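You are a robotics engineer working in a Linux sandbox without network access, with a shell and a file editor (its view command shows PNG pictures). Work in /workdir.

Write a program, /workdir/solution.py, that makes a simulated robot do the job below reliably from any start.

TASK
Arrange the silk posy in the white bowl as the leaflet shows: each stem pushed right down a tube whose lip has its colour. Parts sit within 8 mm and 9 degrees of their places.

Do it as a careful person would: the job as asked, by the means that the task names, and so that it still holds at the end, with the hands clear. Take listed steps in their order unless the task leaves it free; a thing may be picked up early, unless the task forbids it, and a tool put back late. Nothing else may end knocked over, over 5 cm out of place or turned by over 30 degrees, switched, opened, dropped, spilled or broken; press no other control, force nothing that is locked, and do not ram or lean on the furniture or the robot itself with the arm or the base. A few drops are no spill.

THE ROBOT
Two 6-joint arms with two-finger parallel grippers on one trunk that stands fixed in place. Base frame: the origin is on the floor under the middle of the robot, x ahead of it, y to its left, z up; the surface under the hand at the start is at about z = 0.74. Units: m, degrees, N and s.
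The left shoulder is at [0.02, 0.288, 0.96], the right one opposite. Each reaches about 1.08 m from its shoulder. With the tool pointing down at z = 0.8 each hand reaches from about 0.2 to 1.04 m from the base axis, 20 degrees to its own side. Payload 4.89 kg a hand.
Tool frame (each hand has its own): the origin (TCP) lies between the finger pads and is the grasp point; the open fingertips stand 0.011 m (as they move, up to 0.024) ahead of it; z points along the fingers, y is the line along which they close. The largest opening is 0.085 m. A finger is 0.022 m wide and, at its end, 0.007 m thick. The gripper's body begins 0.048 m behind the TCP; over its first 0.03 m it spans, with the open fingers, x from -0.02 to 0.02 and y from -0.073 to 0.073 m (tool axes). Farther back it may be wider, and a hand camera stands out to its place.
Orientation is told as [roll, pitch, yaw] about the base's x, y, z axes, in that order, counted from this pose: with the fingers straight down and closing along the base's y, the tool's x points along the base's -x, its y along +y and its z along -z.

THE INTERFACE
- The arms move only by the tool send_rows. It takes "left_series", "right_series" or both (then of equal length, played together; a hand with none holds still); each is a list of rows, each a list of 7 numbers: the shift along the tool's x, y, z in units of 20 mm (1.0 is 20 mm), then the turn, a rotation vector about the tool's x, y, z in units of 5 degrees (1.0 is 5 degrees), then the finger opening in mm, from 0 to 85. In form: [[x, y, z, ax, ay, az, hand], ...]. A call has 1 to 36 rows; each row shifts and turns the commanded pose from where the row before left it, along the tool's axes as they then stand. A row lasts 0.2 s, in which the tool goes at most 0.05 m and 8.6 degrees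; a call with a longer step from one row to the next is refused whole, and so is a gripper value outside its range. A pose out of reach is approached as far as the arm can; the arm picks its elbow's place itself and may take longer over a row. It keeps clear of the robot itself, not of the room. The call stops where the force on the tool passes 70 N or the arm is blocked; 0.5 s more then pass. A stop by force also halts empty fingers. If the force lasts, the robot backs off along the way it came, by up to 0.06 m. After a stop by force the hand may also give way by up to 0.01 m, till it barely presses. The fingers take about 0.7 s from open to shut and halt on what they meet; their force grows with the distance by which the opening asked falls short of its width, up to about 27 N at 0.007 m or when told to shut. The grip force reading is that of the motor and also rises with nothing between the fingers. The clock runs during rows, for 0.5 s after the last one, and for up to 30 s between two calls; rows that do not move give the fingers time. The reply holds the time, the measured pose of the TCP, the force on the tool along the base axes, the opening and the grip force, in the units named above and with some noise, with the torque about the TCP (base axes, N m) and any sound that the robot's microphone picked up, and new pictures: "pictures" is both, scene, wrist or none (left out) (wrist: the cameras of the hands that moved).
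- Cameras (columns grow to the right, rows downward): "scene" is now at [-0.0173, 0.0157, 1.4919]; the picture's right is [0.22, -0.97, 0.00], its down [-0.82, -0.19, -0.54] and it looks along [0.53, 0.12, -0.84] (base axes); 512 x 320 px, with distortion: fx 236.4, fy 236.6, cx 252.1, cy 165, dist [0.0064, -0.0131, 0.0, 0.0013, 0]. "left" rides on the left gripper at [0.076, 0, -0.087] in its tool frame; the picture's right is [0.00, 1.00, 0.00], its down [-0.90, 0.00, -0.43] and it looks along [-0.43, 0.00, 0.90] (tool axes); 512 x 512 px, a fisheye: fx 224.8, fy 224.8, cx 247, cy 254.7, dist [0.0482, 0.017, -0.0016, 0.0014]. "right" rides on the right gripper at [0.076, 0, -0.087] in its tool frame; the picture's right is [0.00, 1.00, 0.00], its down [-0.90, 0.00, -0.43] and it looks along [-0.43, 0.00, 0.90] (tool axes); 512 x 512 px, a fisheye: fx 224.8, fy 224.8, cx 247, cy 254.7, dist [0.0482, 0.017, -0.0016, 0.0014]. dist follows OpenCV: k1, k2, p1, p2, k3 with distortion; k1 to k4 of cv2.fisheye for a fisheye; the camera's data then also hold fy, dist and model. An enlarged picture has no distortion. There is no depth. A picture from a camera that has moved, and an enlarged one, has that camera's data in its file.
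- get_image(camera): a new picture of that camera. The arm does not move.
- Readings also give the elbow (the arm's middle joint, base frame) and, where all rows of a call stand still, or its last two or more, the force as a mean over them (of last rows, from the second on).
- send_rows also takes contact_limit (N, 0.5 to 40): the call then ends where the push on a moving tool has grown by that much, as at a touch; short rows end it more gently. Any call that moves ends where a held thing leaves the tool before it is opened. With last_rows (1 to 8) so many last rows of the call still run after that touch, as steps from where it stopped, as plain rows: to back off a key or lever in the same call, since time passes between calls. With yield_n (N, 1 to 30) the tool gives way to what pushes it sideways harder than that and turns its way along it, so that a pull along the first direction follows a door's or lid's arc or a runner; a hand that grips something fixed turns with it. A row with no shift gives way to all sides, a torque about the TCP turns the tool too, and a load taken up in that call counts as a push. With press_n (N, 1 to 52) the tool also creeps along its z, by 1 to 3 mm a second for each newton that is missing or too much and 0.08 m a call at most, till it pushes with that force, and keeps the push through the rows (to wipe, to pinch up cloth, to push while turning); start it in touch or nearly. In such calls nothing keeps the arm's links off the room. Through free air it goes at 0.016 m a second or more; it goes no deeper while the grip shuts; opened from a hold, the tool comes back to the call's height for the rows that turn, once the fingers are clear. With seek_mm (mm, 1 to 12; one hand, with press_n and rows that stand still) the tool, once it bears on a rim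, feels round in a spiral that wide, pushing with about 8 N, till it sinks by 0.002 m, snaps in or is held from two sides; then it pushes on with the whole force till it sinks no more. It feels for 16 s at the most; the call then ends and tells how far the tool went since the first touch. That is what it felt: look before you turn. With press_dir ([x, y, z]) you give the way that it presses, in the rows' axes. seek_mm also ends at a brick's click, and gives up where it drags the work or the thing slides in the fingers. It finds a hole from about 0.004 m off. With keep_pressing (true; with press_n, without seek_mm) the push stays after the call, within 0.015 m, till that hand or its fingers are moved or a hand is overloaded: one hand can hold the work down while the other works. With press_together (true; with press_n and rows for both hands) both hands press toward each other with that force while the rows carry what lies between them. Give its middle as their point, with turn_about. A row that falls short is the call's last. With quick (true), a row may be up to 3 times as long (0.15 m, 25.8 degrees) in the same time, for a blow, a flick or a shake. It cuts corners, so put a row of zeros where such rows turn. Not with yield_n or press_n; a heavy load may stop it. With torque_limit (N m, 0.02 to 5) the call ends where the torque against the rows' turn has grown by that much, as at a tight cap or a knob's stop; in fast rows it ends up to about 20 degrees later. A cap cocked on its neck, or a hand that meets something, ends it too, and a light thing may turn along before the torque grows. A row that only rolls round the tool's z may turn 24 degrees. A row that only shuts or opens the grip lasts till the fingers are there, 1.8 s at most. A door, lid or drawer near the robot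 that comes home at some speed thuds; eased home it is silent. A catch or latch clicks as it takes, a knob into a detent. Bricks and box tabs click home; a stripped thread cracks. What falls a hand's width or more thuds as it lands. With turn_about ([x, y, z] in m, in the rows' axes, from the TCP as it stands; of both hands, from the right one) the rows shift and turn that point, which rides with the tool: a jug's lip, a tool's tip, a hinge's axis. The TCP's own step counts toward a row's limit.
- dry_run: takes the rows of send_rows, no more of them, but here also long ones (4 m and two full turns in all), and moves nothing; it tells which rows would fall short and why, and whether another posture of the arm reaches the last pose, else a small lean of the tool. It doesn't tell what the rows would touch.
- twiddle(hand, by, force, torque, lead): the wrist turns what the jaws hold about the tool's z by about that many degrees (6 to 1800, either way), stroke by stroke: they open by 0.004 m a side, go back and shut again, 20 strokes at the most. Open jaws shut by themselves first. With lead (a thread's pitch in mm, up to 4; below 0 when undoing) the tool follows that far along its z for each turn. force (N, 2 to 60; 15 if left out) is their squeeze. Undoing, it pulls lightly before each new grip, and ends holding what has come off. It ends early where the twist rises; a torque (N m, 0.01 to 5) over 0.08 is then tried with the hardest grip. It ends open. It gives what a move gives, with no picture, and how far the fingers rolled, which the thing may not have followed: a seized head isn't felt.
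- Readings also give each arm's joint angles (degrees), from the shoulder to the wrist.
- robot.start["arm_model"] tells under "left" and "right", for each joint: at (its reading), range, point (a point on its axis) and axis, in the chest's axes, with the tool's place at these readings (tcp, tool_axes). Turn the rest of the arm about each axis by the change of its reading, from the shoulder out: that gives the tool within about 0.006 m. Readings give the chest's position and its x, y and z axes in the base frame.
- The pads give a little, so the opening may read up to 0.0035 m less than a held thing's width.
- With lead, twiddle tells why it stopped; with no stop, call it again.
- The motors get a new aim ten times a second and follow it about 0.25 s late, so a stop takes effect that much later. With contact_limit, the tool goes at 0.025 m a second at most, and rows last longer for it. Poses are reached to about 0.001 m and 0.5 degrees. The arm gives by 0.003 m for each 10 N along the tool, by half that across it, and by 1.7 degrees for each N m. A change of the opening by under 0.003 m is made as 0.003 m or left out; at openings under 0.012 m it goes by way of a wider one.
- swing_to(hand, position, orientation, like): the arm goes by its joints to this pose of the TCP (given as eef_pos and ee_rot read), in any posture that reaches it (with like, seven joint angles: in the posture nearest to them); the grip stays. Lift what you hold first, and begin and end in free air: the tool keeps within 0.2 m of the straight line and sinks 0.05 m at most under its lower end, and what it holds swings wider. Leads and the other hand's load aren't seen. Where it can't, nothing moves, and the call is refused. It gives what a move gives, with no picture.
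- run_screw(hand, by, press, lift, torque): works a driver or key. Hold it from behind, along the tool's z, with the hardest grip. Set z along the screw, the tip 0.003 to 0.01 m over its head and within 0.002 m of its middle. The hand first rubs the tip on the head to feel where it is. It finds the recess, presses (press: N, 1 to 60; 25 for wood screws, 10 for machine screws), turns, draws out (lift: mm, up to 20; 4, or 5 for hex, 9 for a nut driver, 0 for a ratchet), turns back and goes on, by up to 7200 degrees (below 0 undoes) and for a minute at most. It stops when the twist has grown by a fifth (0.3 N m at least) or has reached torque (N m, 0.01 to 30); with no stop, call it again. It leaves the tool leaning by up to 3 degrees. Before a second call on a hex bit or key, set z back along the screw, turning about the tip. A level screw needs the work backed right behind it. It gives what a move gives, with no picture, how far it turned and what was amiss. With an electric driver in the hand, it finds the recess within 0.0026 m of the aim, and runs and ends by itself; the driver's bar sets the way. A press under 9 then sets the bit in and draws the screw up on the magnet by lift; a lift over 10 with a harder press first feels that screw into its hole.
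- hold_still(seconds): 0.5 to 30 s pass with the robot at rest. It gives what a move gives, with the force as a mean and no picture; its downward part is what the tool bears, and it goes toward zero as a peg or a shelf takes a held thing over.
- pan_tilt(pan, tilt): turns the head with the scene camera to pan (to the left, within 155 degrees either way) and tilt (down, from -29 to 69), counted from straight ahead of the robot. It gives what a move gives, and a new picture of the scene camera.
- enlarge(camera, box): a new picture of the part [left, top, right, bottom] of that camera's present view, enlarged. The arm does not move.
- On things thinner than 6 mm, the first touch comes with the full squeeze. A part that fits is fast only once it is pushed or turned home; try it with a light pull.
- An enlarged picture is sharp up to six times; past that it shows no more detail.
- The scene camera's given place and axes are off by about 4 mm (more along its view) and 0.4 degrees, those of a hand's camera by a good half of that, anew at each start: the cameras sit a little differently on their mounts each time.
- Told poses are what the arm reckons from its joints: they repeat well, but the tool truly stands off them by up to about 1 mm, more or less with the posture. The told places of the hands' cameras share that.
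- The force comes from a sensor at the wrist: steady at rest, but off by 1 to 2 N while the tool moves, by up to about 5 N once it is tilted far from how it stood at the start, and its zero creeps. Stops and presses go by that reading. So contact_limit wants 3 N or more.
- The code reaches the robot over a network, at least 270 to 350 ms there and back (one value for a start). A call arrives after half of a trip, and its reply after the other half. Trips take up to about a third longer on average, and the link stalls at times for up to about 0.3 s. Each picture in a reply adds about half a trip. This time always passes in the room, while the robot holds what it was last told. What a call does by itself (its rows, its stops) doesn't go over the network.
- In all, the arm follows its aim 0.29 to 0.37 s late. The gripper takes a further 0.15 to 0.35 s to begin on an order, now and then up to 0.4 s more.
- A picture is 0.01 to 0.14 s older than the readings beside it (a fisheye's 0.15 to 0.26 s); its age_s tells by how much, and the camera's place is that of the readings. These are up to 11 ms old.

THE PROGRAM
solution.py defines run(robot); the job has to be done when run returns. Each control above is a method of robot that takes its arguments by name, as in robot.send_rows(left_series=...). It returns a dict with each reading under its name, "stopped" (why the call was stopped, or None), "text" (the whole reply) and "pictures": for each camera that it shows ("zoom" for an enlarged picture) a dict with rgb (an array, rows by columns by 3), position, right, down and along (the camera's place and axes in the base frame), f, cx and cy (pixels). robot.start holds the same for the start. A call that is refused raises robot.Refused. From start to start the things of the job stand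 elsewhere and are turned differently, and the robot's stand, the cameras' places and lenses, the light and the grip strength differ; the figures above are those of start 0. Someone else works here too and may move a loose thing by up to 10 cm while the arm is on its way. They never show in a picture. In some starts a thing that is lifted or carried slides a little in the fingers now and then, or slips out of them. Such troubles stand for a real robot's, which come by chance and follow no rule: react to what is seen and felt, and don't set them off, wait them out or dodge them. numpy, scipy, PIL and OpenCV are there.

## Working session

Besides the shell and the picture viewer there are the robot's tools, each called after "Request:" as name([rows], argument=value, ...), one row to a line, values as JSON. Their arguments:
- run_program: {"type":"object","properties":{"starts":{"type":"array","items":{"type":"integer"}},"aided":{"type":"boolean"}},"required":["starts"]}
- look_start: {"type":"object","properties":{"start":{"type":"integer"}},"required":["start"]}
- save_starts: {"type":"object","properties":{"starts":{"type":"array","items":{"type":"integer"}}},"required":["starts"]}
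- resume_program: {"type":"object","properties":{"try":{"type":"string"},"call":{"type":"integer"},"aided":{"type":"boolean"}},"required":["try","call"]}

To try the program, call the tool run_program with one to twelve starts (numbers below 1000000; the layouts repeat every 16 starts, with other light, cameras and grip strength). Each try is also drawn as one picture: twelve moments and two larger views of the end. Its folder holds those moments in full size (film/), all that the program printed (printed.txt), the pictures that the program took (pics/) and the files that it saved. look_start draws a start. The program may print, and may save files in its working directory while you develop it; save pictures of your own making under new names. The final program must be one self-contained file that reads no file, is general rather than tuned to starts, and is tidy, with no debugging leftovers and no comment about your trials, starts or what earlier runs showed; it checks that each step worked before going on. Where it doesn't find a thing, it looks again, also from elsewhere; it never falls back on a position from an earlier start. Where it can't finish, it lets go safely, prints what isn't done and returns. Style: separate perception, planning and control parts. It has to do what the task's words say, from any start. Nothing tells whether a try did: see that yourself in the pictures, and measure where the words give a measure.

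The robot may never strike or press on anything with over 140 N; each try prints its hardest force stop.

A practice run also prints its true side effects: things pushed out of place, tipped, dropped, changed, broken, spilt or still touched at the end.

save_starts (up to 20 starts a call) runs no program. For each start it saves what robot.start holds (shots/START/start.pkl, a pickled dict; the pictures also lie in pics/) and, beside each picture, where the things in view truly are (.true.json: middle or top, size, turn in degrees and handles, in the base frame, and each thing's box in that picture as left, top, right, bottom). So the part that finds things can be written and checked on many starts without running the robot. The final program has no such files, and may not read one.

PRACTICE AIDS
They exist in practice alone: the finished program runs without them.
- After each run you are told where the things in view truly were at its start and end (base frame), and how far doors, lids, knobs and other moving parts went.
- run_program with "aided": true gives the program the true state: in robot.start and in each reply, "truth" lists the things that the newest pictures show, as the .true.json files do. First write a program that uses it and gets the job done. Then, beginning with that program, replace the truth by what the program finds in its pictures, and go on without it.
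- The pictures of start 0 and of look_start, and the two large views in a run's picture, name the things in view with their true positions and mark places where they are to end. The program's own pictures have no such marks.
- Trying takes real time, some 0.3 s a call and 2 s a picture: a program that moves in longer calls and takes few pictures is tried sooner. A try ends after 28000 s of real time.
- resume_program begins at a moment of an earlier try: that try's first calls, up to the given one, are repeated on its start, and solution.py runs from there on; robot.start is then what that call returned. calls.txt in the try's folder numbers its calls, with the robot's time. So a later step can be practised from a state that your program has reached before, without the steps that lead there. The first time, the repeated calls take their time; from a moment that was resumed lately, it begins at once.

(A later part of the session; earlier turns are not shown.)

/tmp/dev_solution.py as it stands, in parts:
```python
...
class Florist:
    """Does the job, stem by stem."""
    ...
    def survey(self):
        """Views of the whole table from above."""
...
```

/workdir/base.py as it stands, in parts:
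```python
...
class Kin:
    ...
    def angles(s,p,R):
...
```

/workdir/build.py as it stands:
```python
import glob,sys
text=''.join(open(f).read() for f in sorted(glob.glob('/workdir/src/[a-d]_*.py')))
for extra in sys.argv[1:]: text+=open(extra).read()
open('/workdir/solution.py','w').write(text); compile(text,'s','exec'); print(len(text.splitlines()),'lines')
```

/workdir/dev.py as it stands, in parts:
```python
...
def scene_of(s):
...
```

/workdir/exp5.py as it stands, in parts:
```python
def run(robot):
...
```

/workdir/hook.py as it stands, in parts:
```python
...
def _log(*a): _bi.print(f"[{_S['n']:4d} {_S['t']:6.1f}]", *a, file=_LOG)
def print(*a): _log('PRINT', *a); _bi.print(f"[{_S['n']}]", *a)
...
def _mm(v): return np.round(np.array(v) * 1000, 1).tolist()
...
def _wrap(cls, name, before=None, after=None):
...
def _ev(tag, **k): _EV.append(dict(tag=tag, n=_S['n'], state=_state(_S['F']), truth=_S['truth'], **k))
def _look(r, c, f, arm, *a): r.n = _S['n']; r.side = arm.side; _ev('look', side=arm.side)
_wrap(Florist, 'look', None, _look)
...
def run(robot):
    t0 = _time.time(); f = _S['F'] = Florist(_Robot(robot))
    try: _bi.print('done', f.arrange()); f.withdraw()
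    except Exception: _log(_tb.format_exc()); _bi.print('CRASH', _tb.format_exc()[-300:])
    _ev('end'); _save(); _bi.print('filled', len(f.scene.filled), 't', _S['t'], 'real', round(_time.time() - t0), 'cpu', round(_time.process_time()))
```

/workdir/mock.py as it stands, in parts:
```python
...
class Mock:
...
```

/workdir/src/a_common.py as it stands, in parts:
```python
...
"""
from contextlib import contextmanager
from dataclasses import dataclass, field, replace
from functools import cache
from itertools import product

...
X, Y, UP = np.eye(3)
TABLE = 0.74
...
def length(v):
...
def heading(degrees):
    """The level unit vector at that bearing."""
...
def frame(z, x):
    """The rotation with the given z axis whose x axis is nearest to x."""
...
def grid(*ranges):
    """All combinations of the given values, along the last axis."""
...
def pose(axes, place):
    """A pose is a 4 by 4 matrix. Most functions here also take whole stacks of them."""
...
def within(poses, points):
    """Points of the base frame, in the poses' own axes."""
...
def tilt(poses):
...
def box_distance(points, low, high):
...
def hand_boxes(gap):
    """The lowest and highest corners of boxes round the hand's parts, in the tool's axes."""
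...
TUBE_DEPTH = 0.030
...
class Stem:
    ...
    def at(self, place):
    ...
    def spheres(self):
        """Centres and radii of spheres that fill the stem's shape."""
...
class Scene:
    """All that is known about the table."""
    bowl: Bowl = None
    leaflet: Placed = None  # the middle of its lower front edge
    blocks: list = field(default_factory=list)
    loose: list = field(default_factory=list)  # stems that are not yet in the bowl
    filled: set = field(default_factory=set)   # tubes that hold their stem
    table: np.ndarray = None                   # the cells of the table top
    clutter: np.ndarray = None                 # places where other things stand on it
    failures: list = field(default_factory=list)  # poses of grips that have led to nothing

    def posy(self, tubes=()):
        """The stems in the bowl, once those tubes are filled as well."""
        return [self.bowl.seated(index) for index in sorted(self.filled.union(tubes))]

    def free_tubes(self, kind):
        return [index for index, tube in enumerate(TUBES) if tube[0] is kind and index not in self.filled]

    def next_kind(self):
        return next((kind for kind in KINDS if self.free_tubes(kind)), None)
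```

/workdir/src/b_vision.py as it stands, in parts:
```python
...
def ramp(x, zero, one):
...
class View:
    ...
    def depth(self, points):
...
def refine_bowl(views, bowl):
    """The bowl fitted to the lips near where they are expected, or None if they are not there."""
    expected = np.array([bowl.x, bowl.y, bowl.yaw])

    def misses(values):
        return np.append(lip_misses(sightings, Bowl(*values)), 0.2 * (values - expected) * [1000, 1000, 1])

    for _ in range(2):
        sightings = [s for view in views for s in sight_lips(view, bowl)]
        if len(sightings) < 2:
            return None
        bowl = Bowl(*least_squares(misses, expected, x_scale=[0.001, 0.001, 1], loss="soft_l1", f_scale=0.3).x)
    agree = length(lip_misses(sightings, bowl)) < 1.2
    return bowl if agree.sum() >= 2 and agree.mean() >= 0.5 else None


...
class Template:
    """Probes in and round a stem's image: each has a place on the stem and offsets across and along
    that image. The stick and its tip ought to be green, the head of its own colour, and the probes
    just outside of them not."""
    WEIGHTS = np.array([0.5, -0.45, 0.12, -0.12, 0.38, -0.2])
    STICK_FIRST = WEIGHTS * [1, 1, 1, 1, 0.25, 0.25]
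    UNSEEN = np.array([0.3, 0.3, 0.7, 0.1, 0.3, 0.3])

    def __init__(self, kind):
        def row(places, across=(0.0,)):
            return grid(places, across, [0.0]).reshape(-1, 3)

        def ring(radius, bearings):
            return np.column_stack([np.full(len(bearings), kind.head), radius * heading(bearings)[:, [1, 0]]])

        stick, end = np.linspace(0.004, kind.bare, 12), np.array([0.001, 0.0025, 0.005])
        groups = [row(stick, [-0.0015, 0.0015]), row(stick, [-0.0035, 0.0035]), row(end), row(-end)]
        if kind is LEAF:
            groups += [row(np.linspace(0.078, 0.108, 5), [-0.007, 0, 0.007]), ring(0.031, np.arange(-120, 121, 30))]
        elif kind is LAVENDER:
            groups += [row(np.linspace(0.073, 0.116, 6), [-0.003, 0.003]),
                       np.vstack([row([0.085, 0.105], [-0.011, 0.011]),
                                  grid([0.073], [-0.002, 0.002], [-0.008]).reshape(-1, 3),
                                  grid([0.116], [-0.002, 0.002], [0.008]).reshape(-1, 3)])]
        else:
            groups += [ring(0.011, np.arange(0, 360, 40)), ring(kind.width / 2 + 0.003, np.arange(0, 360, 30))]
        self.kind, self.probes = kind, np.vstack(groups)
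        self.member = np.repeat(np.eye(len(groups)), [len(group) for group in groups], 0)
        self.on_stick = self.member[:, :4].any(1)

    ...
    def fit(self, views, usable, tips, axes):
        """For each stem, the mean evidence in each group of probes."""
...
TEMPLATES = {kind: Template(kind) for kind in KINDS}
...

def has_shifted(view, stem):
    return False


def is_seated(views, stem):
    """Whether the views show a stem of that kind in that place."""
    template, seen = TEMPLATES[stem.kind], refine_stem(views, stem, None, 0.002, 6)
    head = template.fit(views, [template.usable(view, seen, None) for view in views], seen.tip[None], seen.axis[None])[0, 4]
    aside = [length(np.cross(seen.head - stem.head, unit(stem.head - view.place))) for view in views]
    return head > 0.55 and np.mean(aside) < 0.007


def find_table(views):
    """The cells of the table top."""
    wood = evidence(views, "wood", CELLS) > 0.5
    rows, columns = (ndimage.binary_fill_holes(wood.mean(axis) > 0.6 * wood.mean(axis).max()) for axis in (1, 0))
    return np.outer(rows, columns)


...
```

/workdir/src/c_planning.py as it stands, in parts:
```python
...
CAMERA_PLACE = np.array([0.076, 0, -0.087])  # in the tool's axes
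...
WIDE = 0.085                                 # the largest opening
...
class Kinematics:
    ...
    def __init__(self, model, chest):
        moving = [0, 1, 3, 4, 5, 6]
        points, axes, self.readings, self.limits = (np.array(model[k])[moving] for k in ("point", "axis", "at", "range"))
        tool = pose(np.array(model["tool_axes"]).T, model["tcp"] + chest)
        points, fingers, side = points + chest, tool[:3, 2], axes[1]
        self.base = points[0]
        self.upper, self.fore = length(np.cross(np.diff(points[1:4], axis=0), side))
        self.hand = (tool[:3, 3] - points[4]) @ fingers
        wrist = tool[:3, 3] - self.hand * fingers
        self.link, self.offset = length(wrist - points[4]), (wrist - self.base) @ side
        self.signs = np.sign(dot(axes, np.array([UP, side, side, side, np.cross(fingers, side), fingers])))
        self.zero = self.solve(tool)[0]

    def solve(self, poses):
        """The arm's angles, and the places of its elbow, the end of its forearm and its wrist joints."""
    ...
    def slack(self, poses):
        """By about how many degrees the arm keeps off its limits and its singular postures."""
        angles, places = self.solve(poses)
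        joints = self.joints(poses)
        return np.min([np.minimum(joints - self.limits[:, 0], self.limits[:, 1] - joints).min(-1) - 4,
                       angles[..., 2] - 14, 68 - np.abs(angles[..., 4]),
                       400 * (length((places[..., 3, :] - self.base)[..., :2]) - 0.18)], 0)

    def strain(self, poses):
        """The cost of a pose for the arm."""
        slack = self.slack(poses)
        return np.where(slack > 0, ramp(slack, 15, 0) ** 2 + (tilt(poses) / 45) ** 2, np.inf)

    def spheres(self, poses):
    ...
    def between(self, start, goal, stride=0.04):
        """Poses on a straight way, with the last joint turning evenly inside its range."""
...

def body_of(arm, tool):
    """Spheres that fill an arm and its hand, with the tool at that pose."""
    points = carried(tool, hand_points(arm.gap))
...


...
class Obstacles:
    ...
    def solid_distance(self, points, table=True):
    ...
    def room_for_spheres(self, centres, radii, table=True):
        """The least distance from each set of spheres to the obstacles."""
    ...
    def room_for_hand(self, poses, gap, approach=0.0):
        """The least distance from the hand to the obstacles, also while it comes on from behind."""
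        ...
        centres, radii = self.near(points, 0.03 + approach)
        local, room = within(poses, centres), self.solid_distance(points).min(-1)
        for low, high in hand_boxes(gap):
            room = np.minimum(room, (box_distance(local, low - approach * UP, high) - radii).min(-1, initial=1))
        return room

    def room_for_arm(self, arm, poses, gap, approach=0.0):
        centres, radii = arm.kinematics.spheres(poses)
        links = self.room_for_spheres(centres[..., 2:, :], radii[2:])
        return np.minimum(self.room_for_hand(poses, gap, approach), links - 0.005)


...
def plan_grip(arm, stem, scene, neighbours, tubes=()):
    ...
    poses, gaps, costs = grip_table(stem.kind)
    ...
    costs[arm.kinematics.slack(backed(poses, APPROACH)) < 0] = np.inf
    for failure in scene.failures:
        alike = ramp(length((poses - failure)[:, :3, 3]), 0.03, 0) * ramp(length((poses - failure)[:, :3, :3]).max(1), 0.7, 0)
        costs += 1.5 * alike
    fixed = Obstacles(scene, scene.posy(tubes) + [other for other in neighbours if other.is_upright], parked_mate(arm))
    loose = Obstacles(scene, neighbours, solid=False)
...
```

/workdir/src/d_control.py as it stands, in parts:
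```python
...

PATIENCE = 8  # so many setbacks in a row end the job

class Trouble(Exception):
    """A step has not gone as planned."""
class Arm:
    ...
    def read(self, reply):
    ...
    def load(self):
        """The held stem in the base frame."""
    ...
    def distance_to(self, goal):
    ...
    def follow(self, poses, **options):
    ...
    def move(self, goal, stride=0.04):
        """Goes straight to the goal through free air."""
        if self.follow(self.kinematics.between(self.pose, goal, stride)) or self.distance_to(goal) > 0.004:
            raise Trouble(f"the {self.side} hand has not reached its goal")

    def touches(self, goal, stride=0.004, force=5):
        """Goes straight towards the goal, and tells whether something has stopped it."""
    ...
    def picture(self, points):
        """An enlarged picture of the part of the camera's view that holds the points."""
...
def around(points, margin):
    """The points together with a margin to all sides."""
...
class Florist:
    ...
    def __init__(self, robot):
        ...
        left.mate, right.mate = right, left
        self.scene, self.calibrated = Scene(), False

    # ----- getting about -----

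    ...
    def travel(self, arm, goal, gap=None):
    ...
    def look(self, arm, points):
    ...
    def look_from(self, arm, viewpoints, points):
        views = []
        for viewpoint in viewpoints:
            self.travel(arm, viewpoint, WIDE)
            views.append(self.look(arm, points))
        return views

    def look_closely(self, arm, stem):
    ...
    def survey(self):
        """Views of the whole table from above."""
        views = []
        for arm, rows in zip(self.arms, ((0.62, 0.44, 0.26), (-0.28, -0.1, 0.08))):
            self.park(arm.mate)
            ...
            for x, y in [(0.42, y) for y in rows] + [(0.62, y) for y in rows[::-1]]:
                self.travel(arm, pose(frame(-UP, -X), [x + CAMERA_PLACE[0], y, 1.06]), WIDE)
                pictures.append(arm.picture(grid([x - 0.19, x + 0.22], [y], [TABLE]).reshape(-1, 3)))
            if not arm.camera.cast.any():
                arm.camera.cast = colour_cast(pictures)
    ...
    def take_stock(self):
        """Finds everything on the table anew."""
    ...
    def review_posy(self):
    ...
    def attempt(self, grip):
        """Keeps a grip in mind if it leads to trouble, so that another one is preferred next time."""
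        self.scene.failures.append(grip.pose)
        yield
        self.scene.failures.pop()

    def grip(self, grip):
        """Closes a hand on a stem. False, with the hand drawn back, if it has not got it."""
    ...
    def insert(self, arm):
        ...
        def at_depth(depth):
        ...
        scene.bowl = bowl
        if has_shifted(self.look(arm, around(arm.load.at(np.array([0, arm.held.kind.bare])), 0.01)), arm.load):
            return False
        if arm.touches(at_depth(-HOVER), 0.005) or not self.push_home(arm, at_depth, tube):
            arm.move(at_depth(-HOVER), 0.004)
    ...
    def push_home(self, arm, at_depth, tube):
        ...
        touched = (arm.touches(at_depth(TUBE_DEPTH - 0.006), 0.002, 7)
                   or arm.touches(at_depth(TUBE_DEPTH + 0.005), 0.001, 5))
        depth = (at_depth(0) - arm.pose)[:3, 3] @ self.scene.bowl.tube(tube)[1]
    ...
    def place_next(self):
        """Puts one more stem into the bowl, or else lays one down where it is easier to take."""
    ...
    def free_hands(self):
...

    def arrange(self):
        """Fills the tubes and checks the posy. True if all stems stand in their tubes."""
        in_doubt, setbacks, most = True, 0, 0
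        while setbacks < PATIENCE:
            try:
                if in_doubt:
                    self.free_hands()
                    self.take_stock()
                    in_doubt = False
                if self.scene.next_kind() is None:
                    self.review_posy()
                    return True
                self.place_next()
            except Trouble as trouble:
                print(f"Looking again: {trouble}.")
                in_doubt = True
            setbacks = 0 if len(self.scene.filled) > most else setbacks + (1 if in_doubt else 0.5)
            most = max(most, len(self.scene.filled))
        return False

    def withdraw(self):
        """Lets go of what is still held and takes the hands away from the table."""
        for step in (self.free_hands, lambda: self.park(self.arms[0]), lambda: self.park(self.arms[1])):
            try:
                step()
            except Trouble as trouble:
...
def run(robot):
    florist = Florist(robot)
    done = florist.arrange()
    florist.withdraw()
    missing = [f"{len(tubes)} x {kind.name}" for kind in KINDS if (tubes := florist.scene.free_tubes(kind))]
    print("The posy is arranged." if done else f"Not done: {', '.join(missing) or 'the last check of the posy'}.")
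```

```bash
cd /workdir && export OMP_NUM_THREADS=1 && rm -rf src_v2 && cp -r src src_v2 && python3 - <<'E'
import re
def sub(f,a,b,n=1):
    s=open(f).read(); assert s.count(a)==n,(f,a,s.count(a)); open(f,'w').write(s.replace(a,b))
A,B,C,D=['src/'+x for x in ('a_common.py','b_vision.py','c_planning.py','d_control.py')]
# seat check
s=open(B).read(); i=s.index('def has_shifted'); j=s.index('def find_table')
open(B,'w').write(s[:i]+'''def is_seated(views, stem):
    """Whether the views show the head of such a stem in that place."""
    template = TEMPLATES[stem.kind]
    usable = [template.usable(view, stem, None) for view in views]
    return template.fit(views, usable, stem.tip[None], stem.axis[None])[0, Template.HEAD] > 0.5


'''+s[j:])
sub(B,'''    UNSEEN = np.array([0.3, 0.3, 0.7, 0.1, 0.3, 0.3])
''','''    UNSEEN = np.array([0.3, 0.3, 0.7, 0.1, 0.3, 0.3])
    HEAD = 4  # the group of the probes on the head
''')
sub(B,"self.member[:, :4].any(1)","self.member[:, :self.HEAD].any(1)")
# scene
sub(A,'''    failures: list = field(default_factory=list)  # poses of grips that have led to nothing
''','''    given_up: set = field(default_factory=set)  # kinds whose tubes cannot all be filled
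''')
sub(A,"if self.free_tubes(kind)), None)","if self.free_tubes(kind) and kind not in self.given_up), None)")
# kinematics
sub(C,'''        self.zero = self.solve(tool)[0]
''','''        self.zero = self.solve(tool)[0]
        self.failures = []  # poses that have led to trouble
''')
sub(C,"angles[..., 2] - 14, 68 - np.abs(angles[..., 4]),","angles[..., 1] + 46, angles[..., 2] - 14, 157 - angles[..., 2], 68 - np.abs(angles[..., 4]),")
sub(C,'''        """The cost of a pose for the arm."""
        slack = self.slack(poses)
        return np.where(slack > 0, ramp(slack, 15, 0) ** 2 + (tilt(poses) / 45) ** 2, np.inf)
''','''        """The cost of a pose for the arm. Poses like those that have led to trouble cost more."""
        slack = self.slack(poses)
        cost = np.where(slack > 0, ramp(slack, 15, 0) ** 2 + (tilt(poses) / 45) ** 2, np.inf)
        for failure in self.failures:
            apart = length(np.swapaxes(poses - failure, -1, -2))
            cost = cost + 1.5 * ramp(apart[..., 3], 0.04, 0) * ramp(apart[..., :3].max(-1), 0.8, 0)
        return cost
''')
sub(C,'''    for failure in scene.failures:
        alike = ramp(length((poses - failure)[:, :3, 3]), 0.03, 0) * ramp(length((poses - failure)[:, :3, :3]).max(1), 0.7, 0)
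        costs += 1.5 * alike
''','')
sub(C,'''        centres, radii = arm.kinematics.spheres(poses)
        links = self.room_for_spheres(centres[..., 2:, :], radii[2:])
        return np.minimum(self.room_for_hand(poses, gap, approach), links - 0.005)
''','''        """The same for the whole arm, and for the hand beside its own shoulder."""
        centres, radii = arm.kinematics.spheres(poses)
        links = self.room_for_spheres(centres[..., 2:, :], radii[2:]) - 0.005
        shoulder = clearance(within(poses, centres[..., :4, :]), radii[:4], gap, approach)
        return np.min([self.room_for_hand(poses, gap, approach), links, shoulder], 0)
''')
sub(C,'''        local, room = within(poses, centres), self.solid_distance(points).min(-1)
        for low, high in hand_boxes(gap):
            room = np.minimum(room, (box_distance(local, low - approach * UP, high) - radii).min(-1, initial=1))
        return room
''','''        return np.minimum(self.solid_distance(points).min(-1), clearance(within(poses, centres), radii, gap, approach))
''')
sub(C,'''def body_of(arm, tool):''','''def clearance(centres, radii, gap, approach):
    """The least distance from the hand, and the space it comes through, to spheres in the tool's axes."""
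    return np.min([(box_distance(centres, low - approach * UP, high) - radii).min(-1, initial=1)
                   for low, high in hand_boxes(gap)], 0)


def body_of(arm, tool):''')
# control
sub(D,'''        if self.follow(self.kinematics.between(self.pose, goal, stride)) or self.distance_to(goal) > 0.004:
            raise Trouble(f"the {self.side} hand has not reached its goal")
''','''        for _ in range(2):
            if self.follow(self.kinematics.between(self.pose, goal, stride)):
                break
            if self.distance_to(goal) < 0.004:
                return
        self.kinematics.failures.append(goal)
        raise Trouble(f"the {self.side} hand has not reached its goal")
''')
sub(D,'''        views = []
        for viewpoint in viewpoints:
            self.travel(arm, viewpoint, WIDE)
            views.append(self.look(arm, points))
        return views
''','''        """Views of the points from those of the viewpoints that the arm gets to."""
        views = []
        for viewpoint in viewpoints:
            with suppress(Trouble):
                self.travel(arm, viewpoint, WIDE)
                views.append(self.look(arm, points))
        return views
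''')
sub(A,"from contextlib import contextmanager","from contextlib import contextmanager, suppress")
sub(A,"from itertools import product","from itertools import cycle, product")
sub(D,'''        self.scene.failures.append(grip.pose)
        yield
        self.scene.failures.pop()
''','''        try:
            yield
        except Trouble:
            grip.arm.kinematics.failures.append(grip.pose)
            raise
''')
sub(D,'''        if has_shifted(self.look(arm, around(arm.load.at(np.array([0, arm.held.kind.bare])), 0.01)), arm.load):
            return False
''','')
sub(D,'''arm.touches(at_depth(TUBE_DEPTH + 0.005), 0.001, 5))''','''arm.touches(at_depth(TUBE_DEPTH + 0.007), 0.001, 5))''')
s=open(D).read(); s=re.sub(r'        return touched and abs\(depth.*\n','        return touched and -0.004 < depth - TUBE_DEPTH < 0.005\n',s); open(D,'w').write(s)
sub(D,'''        self.scene, self.calibrated = Scene(), False
''','''        self.scene, self.calibrated = Scene(), False
        self.standpoints = cycle([(0, 0, 0), (-0.03, 0.06, 20), (0.02, -0.06, -20)])
''')
sub(D,'''        """Views of the whole table from above."""
        views = []
''','''        """Views of the whole table from above, each time from somewhat different places."""
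        views, (ahead, aside, yaw) = [], next(self.standpoints)
''')
sub(D,'''                self.travel(arm, pose(frame(-UP, -X), [x + CAMERA_PLACE[0], y, 1.06]), WIDE)
                pictures.append(arm.picture(grid([x - 0.19, x + 0.22], [y], [TABLE]).reshape(-1, 3)))
''','''                below, forward = np.array([x + ahead, y + aside, TABLE]), heading(yaw)
                self.travel(arm, pose(frame(-UP, -forward), below + forward * CAMERA_PLACE[0] + 0.32 * UP), WIDE)
                pictures.append(arm.picture(below + np.outer([-0.19, 0.22], forward)))
''')
s=open(D).read(); i=s.index('    def arrange(self)'); j=s.index('    def withdraw')
open(D,'w').write(s[:i]+'''    def arrange(self):
        """Fills the tubes, as far as it can, and checks the posy. True if that check has come to its end."""
        scene, in_doubt, setbacks, most = self.scene, True, 0, 0
        while True:
            try:
                if in_doubt:
                    self.free_hands()
                    self.take_stock()
                    in_doubt = False
                if scene.next_kind() is None:
                    self.review_posy()
                    return True
                self.place_next()
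            except Trouble as trouble:
                print(f"Looking again: {trouble}.")
                in_doubt = True
            setbacks = 0 if len(scene.filled) > most else setbacks + (1 if in_doubt else 0.5)
            most = max(most, len(scene.filled))
            if setbacks >= PATIENCE:
                if scene.next_kind() is None or not self.calibrated:
                    return False
                scene.given_up.add(scene.next_kind())
                setbacks = 0

'''+s[j:])
sub(D,'''    done = florist.arrange()
''','''    checked = florist.arrange()
''')
sub(D,'''    print("The posy is arranged." if done else f"Not done: {', '.join(missing) or 'the last check of the posy'}.")''',
'''    missing += [] if checked else ["the last check of the posy"]
    print(f"Not done: {', '.join(missing)}." if missing else "The posy is arranged.")''')
sub(D,"PATIENCE = 8  # so many setbacks in a row end the job","PATIENCE = 8  # after so many setbacks in a row, a kind of stem is given up")
s=open('hook.py').read(); s=re.sub(r"_wrap\(None, 'has_shifted'.*\n",'',s)
s=s.replace("def _look(r, c","_wrap(Arm, 'follow', None, lambda r, c, a, p, **k: (not k and a.distance_to(p[-1]) > .004) and _log('  off goal', a.side, r, _mm(a.pose[:3, 3] - p[-1][:3, 3]), p[-1][:3, 3].round(2)))\ndef _look(r, c")
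open('hook.py','w').write(s)
E
cat mock.py | head -60; python3 build.py hook.py; time bash all.sh t10.py 2>&1 | cut -c1-200
```

```text
import dev
from dev import *
class Mock:
    class Refused(Exception): pass
    def __init__(s,n):
        s.start=pickle.load(open(f'/workdir/shots/{n}/start.pkl','rb')); s.rep={k:v for k,v in s.start.items() if k.startswith(('left','right'))}; s.t=0; s.n=0; s.gap={'left':.085,'right':.085}
    def send_rows(s,**k):
        s.n+=1; side='left' if 'left_series' in k else 'right'; rows=np.array(k[side+'_series']); a=s.F.arms[side=='right']; P=a.pose.copy(); stopped=None
        assert len(rows)<=36 and length(rows[:,:3]).max()*.02<=.05 and length(rows[:,3:6]).max()*5<=8.6 and 0<=rows[0,6]<=85,rows
        for r in rows:
            P=P@pose(Rotation.from_rotvec(r[3:6]*5,degrees=True).as_matrix(),r[:3]*.02); s.t+=.2 if 'contact_limit' not in k else max(.2,length(r[:3])*.02/.025)
            if a.held and 'contact_limit' in k and min(length(a.held.moved(P).tip-s.F.scene.bowl.seated(i).tip) for i in range(17))<.001: stopped='touch'; break
        s.t+=.8; s.rep[side+'_eef_pos']=P[:3,3].round(4); s.rep[side+'_ee_rot']=Rotation.from_matrix(P[:3,:3]@np.diag([-1,1,-1.])).as_euler('xyz',degrees=True).round(1)
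        g=rows[0,6]/1000
        if g>0: s.gap[side]=g
        elif not a.held and s.gap[side]>0.005: s.gap[side]=.0044 if s.gap[side]<.021 else s.grip.stem.kind.width
        s.rep[side+'_finger_gap']=s.gap[side]; return dict(s.rep,stopped=stopped,t=s.t)
    def enlarge(s,camera,box):
        s.n+=1; s.t+=.5; assert 0<=min(box) and max(box)<=512,box
        a=s.F.arms[camera=='right']; R=a.pose[:3,:3]@CAMERA_AXES
        return dict(pictures=dict(zoom=dict(rgb=np.zeros((512,512,3),np.uint8),position=carried(a.pose,CAMERA_PLACE[None])[0],right=R[:,0],down=R[:,1],along=R[:,2],f=400,cx=256,cy=400)))
def go(n):
    m=Mock(n); F=m.F=Florist(m); sc,d=scene_of(n); t0=time.time(); first=[1]
    def stock():
        F.survey()
        if first: F.scene=sc; first.pop()
    F.take_stock=stock; old=F.grip
    def grip(g): m.grip=g; return old(g)
    F.grip=grip
    dev.measure_stem=lambda v,x,sc:x; dev.measure_held=lambda v,x:x; dev.refine_bowl=lambda v,b:b; dev.colour_cast=lambda p:np.zeros(2); dev.has_shifted=lambda *a:False; dev.is_seated=lambda *a:True
    r=F.arrange(); F.withdraw(); print(n,r,'filled',len(F.scene.filled),'robot t',round(m.t),'calls',m.n,'cpu',round(time.time()-t0))
if __name__=='__main__':
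    for n in map(int,sys.argv[1:]): go(n)
1792 lines
0 aside leaf sprig [ 0.547 -0.232  0.789] right s cost 3.6 pl 10 sl -82 d 13.0 gap 20 tilt 12 lift 0
0    put at [ 0.672 -0.24   0.77 ] [ 0.719 -0.159  0.754] 1.0
0 filled 17 time 37 worst 2.5 tilts 28 28 28 28 2 2 20 2 4 4 13 4 13 14 13 14 11
1 aside pink rose [0.607 0.004 0.76 ] left s cost 2.1 pl 80 sl 82 d 16.0 gap 10 tilt 0 lift 0
1    put at [ 0.672 -0.176  0.763] [ 0.672 -0.306  0.745] 0.0
1 filled 17 time 41 worst 3.8 tilts 28 28 28 28 2 2 2 17 4 4 4 11 14 13 14 13 11
2 filled 17 time 87 worst 7.2 tilts 28 28 28 28 2 2 2 2 4 4 11 4 14 13 19 14 11
3 aside leaf sprig [ 0.337 -0.175  0.753] left s cost 5.3 pl 50 sl -82 d 22.5 gap 20 tilt 3 lift 0
3    put at [ 0.64  -0.208  0.761] [ 0.64  -0.302  0.746] 1.0
3 aside pink rose [0.494 0.259 0.761] left s cost 2.1 pl 50 sl 94 d 20.5 gap 20 tilt 11 lift 0
3    put at [0.704 0.304 0.763] [0.639 0.416 0.745] 12.0
3 filled 17 time 29 worst 2.5 tilts 28 28 28 28 2 2 2 23 4 4 4 13 13 14 14 13 12
4 aside leaf sprig [0.376 0.297 0.757] left H cost 5.6 pl 95 sl 82 d 10.0 gap 56 tilt 1 lift 0
4    put at [ 0.704 -0.112  0.761] [ 0.751 -0.193  0.746] 1.0
4 filled 17 time 24 worst 1.5 tilts 28 28 28 31 2 2 2 2 4 4 4 4 13 13 13 13 11
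5 filled 17 time 31 worst 1.7 tilts 28 28 28 28 2 2 17 2 4 4 4 11 13 14 13 14 11
6 aside leaf sprig [0.296 0.573 0.754] left s cost 4.4 pl 40 sl 82 d 20.5 gap 20 tilt 1 lift 0
6    put at [0.352 0.272 0.761] [0.433 0.319 0.746] 1.0
6 take leaf sprig [ 0.391 -0.038  0.843] right s cost 6.6 pl 50 sl 58 d 13.0 gap 20 tilt 53 lift 5
6 filled 17 time 32 worst 2.1 tilts 28 28 28 22 2 2 6 3 4 4 5 14 14 13 13 14 11
7 aside pink rose [0.476 0.175 0.758] left s cost 3.7 pl 80 sl 82 d 22.5 gap 14 tilt 30 lift 24
7    put at [0.352 0.272 0.763] [0.352 0.142 0.745] 10.0
7 filled 17 time 60 worst 5.2 tilts 28 28 28 28 2 2 6 2 4 4 5 4 14 13 13 14 11
8 aside leaf sprig [ 0.395 -0.279  0.757] right s cost 4.1 pl 50 sl 82 d 20.5 gap 20 tilt 2 lift 0
8    put at [ 0.736 -0.272  0.761] [ 0.817 -0.225  0.746] 1.0
8 filled 17 time 28 worst 2.1 tilts 28 28 31 28 2 2 2 2 4 4 4 4 13 14 13 14 11
9 filled 17 time 45 worst 4.2 tilts 28 28 28 28 2 2 23 2 4 4 15 4 13 14 13 14 11
10 aside leaf sprig [ 0.505 -0.018  0.759] right H cost 5.7 pl 95 sl 60 d 10.0 gap 56 tilt 20 lift 0
10    put at [ 0.704 -0.24   0.761] [ 0.785 -0.287  0.746] 21.0
10 take pink rose [0.402 0.487 0.763] left s cost 6.1 pl 90 sl 82 d 22.5 gap 10 tilt 10 lift 0
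10 filled 17 time 79 worst 6.4 tilts 28 28 28 28 2 2 2 12 4 4 4 9 14 13 13 14 12
11 aside cream rose [0.616 0.42  0.765] left s cost 1.8 pl 70 sl 82 d 18.5 gap 20 tilt 4 lift 24
11    put at [ 0.64  -0.176  0.763] [ 0.64  -0.286  0.746] 1.0
11 filled 17 time 66 worst 5.4 tilts 28 28 28 28 2 2 2 23 4 4 4 13 13 14 13 14 11
12 aside leaf sprig [0.605 0.385 0.757] left s cost 3.7 pl 50 sl -82 d 18.5 gap 20 tilt 1 lift 0
12    put at [0.64  0.304 0.761] [0.64  0.398 0.746] 1.0
12 aside leaf sprig [ 0.349 -0.092  0.75 ] right s cost 5.0 pl 40 sl 82 d 22.5 gap 14 tilt 4 lift 0
12    put at [ 0.416 -0.272  0.761] [ 0.463 -0.353  0.746] 1.0
12   STUCK leaf sprig [array([0.38 , 0.361, 0.757])]
12 filled 3 time 9 worst 1.5 tilts 28 28 28
13 filled 17 time 27 worst 1.6 tilts 28 28 28 28 2 2 2 2 4 4 4 7 14 13 14 13 11
14 aside pink rose [0.352 0.54  0.758] left s cost 0.4 pl 80 sl 82 d 16.0 gap 20 tilt 1 lift 0
14    put at [0.672 0.304 0.763] [0.737 0.416 0.745] 0.0
14 aside cream rose [ 0.539 -0.044  0.761] right s cost 0.7 pl 40 sl 82 d 18.5 gap 20 tilt 0 lift 0
14    put at [ 0.64  -0.208  0.763] [ 0.735 -0.263  0.746] 1.0
14 filled 17 time 31 worst 2.3 tilts 28 28 28 28 2 2 2 15 4 4 4 9 13 14 13 14 11
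15 filled 17 time 28 worst 1.5 tilts 28 28 28 35 2 2 15 2 4 4 11 4 14 13 13 14 11
real	5m44.073s
user	10m47.309s
sys	0m1.082s
```

```bash
cd /workdir && export OMP_NUM_THREADS=1 && free -m; nproc; cat t3.py | head -20; /usr/bin/time -v python3 t3.py 3 2>&1 | grep -E "Maximum res|Elapsed" || true; python3 - <<'E'
import subprocess,resource
for c in (['python3','t3.py','3'],['python3','mock.py','4']):
    subprocess.run(c); print(resource.getrusage(resource.RUSAGE_CHILDREN).ru_maxrss/1024)
E
```

```text
               total        used        free      shared  buff/cache   available
Mem:            3984         341        3539          13         332        3643
Swap:              0           0           0
1
from dev import *
for s in map(int,sys.argv[1:]):
    S,C,b,T=loadc(s); t0=time.time()
    sc=Scene(b,find_leaflet(S),find_blocks(S)); sc.table=find_table(S); st=find_stems(S,sc,ndimage.binary_dilation(find_table(S),iterations=12)); o=[]
    for k in KINDS:
        o.append('| '+k.name[:4])
        for x in st:
            if x.kind is k:
                c=x.at(k.length/2); ts=[length(np.array(t['centre'])-c) for t in T if t['name']==k.name]
                e=min(ts+[1]); o.append(f"{x.score*100:.0f}"+('' if e<.007 else f'(e{e*1000:.0f})' if e<.03 else '?'))
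    print(s,len(sc.blocks),round(time.time()-t0),*o)
    pickle.dump([(KINDS.index(x.kind),x.tip,x.axis,x.score) for x in st],open(f'data/stems{s}.pkl','wb'))
3 2 7 | leaf 72 65 65 59 | lave 53 52 49 48 | crea 74 66 66 63 | pink 72 68? 68 65 | red  67?
4 False filled 15 robot t 1184 calls 559 cpu 29
463.2578125
463.2578125
```

```bash
cd /workdir && export OMP_NUM_THREADS=1 && sed -i 's/if first: F.scene=sc; first.pop()/if first: vars(F.scene).update(vars(sc)); F.calibrated=True; first.pop()/' mock.py && sed -i "s/'cpu', round(_time.process_time()))/'cpu', round(_time.process_time()), 'MB', __import__('resource').getrusage(0).ru_maxrss >> 10)/" hook.py && python3 build.py hook.py && python3 - <<'E'
from mock import *
m=Mock(4); F=m.F=Florist(m); sc,d=scene_of(4); vars(F.scene).update(vars(sc))
import mock
for i in range(3): print(len(F.survey()), m.t)
E
(for i in $(seq 1 400); do echo $(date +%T) $(free -m | awk 'NR==2{print $3}') $(pgrep -fc robot_link); sleep 10; done > /tmp/mem.txt 2>&1 &)
```

```text
1792 lines
12 36.19999999999998
12 72.0000000000002
12 107.80000000000042
```

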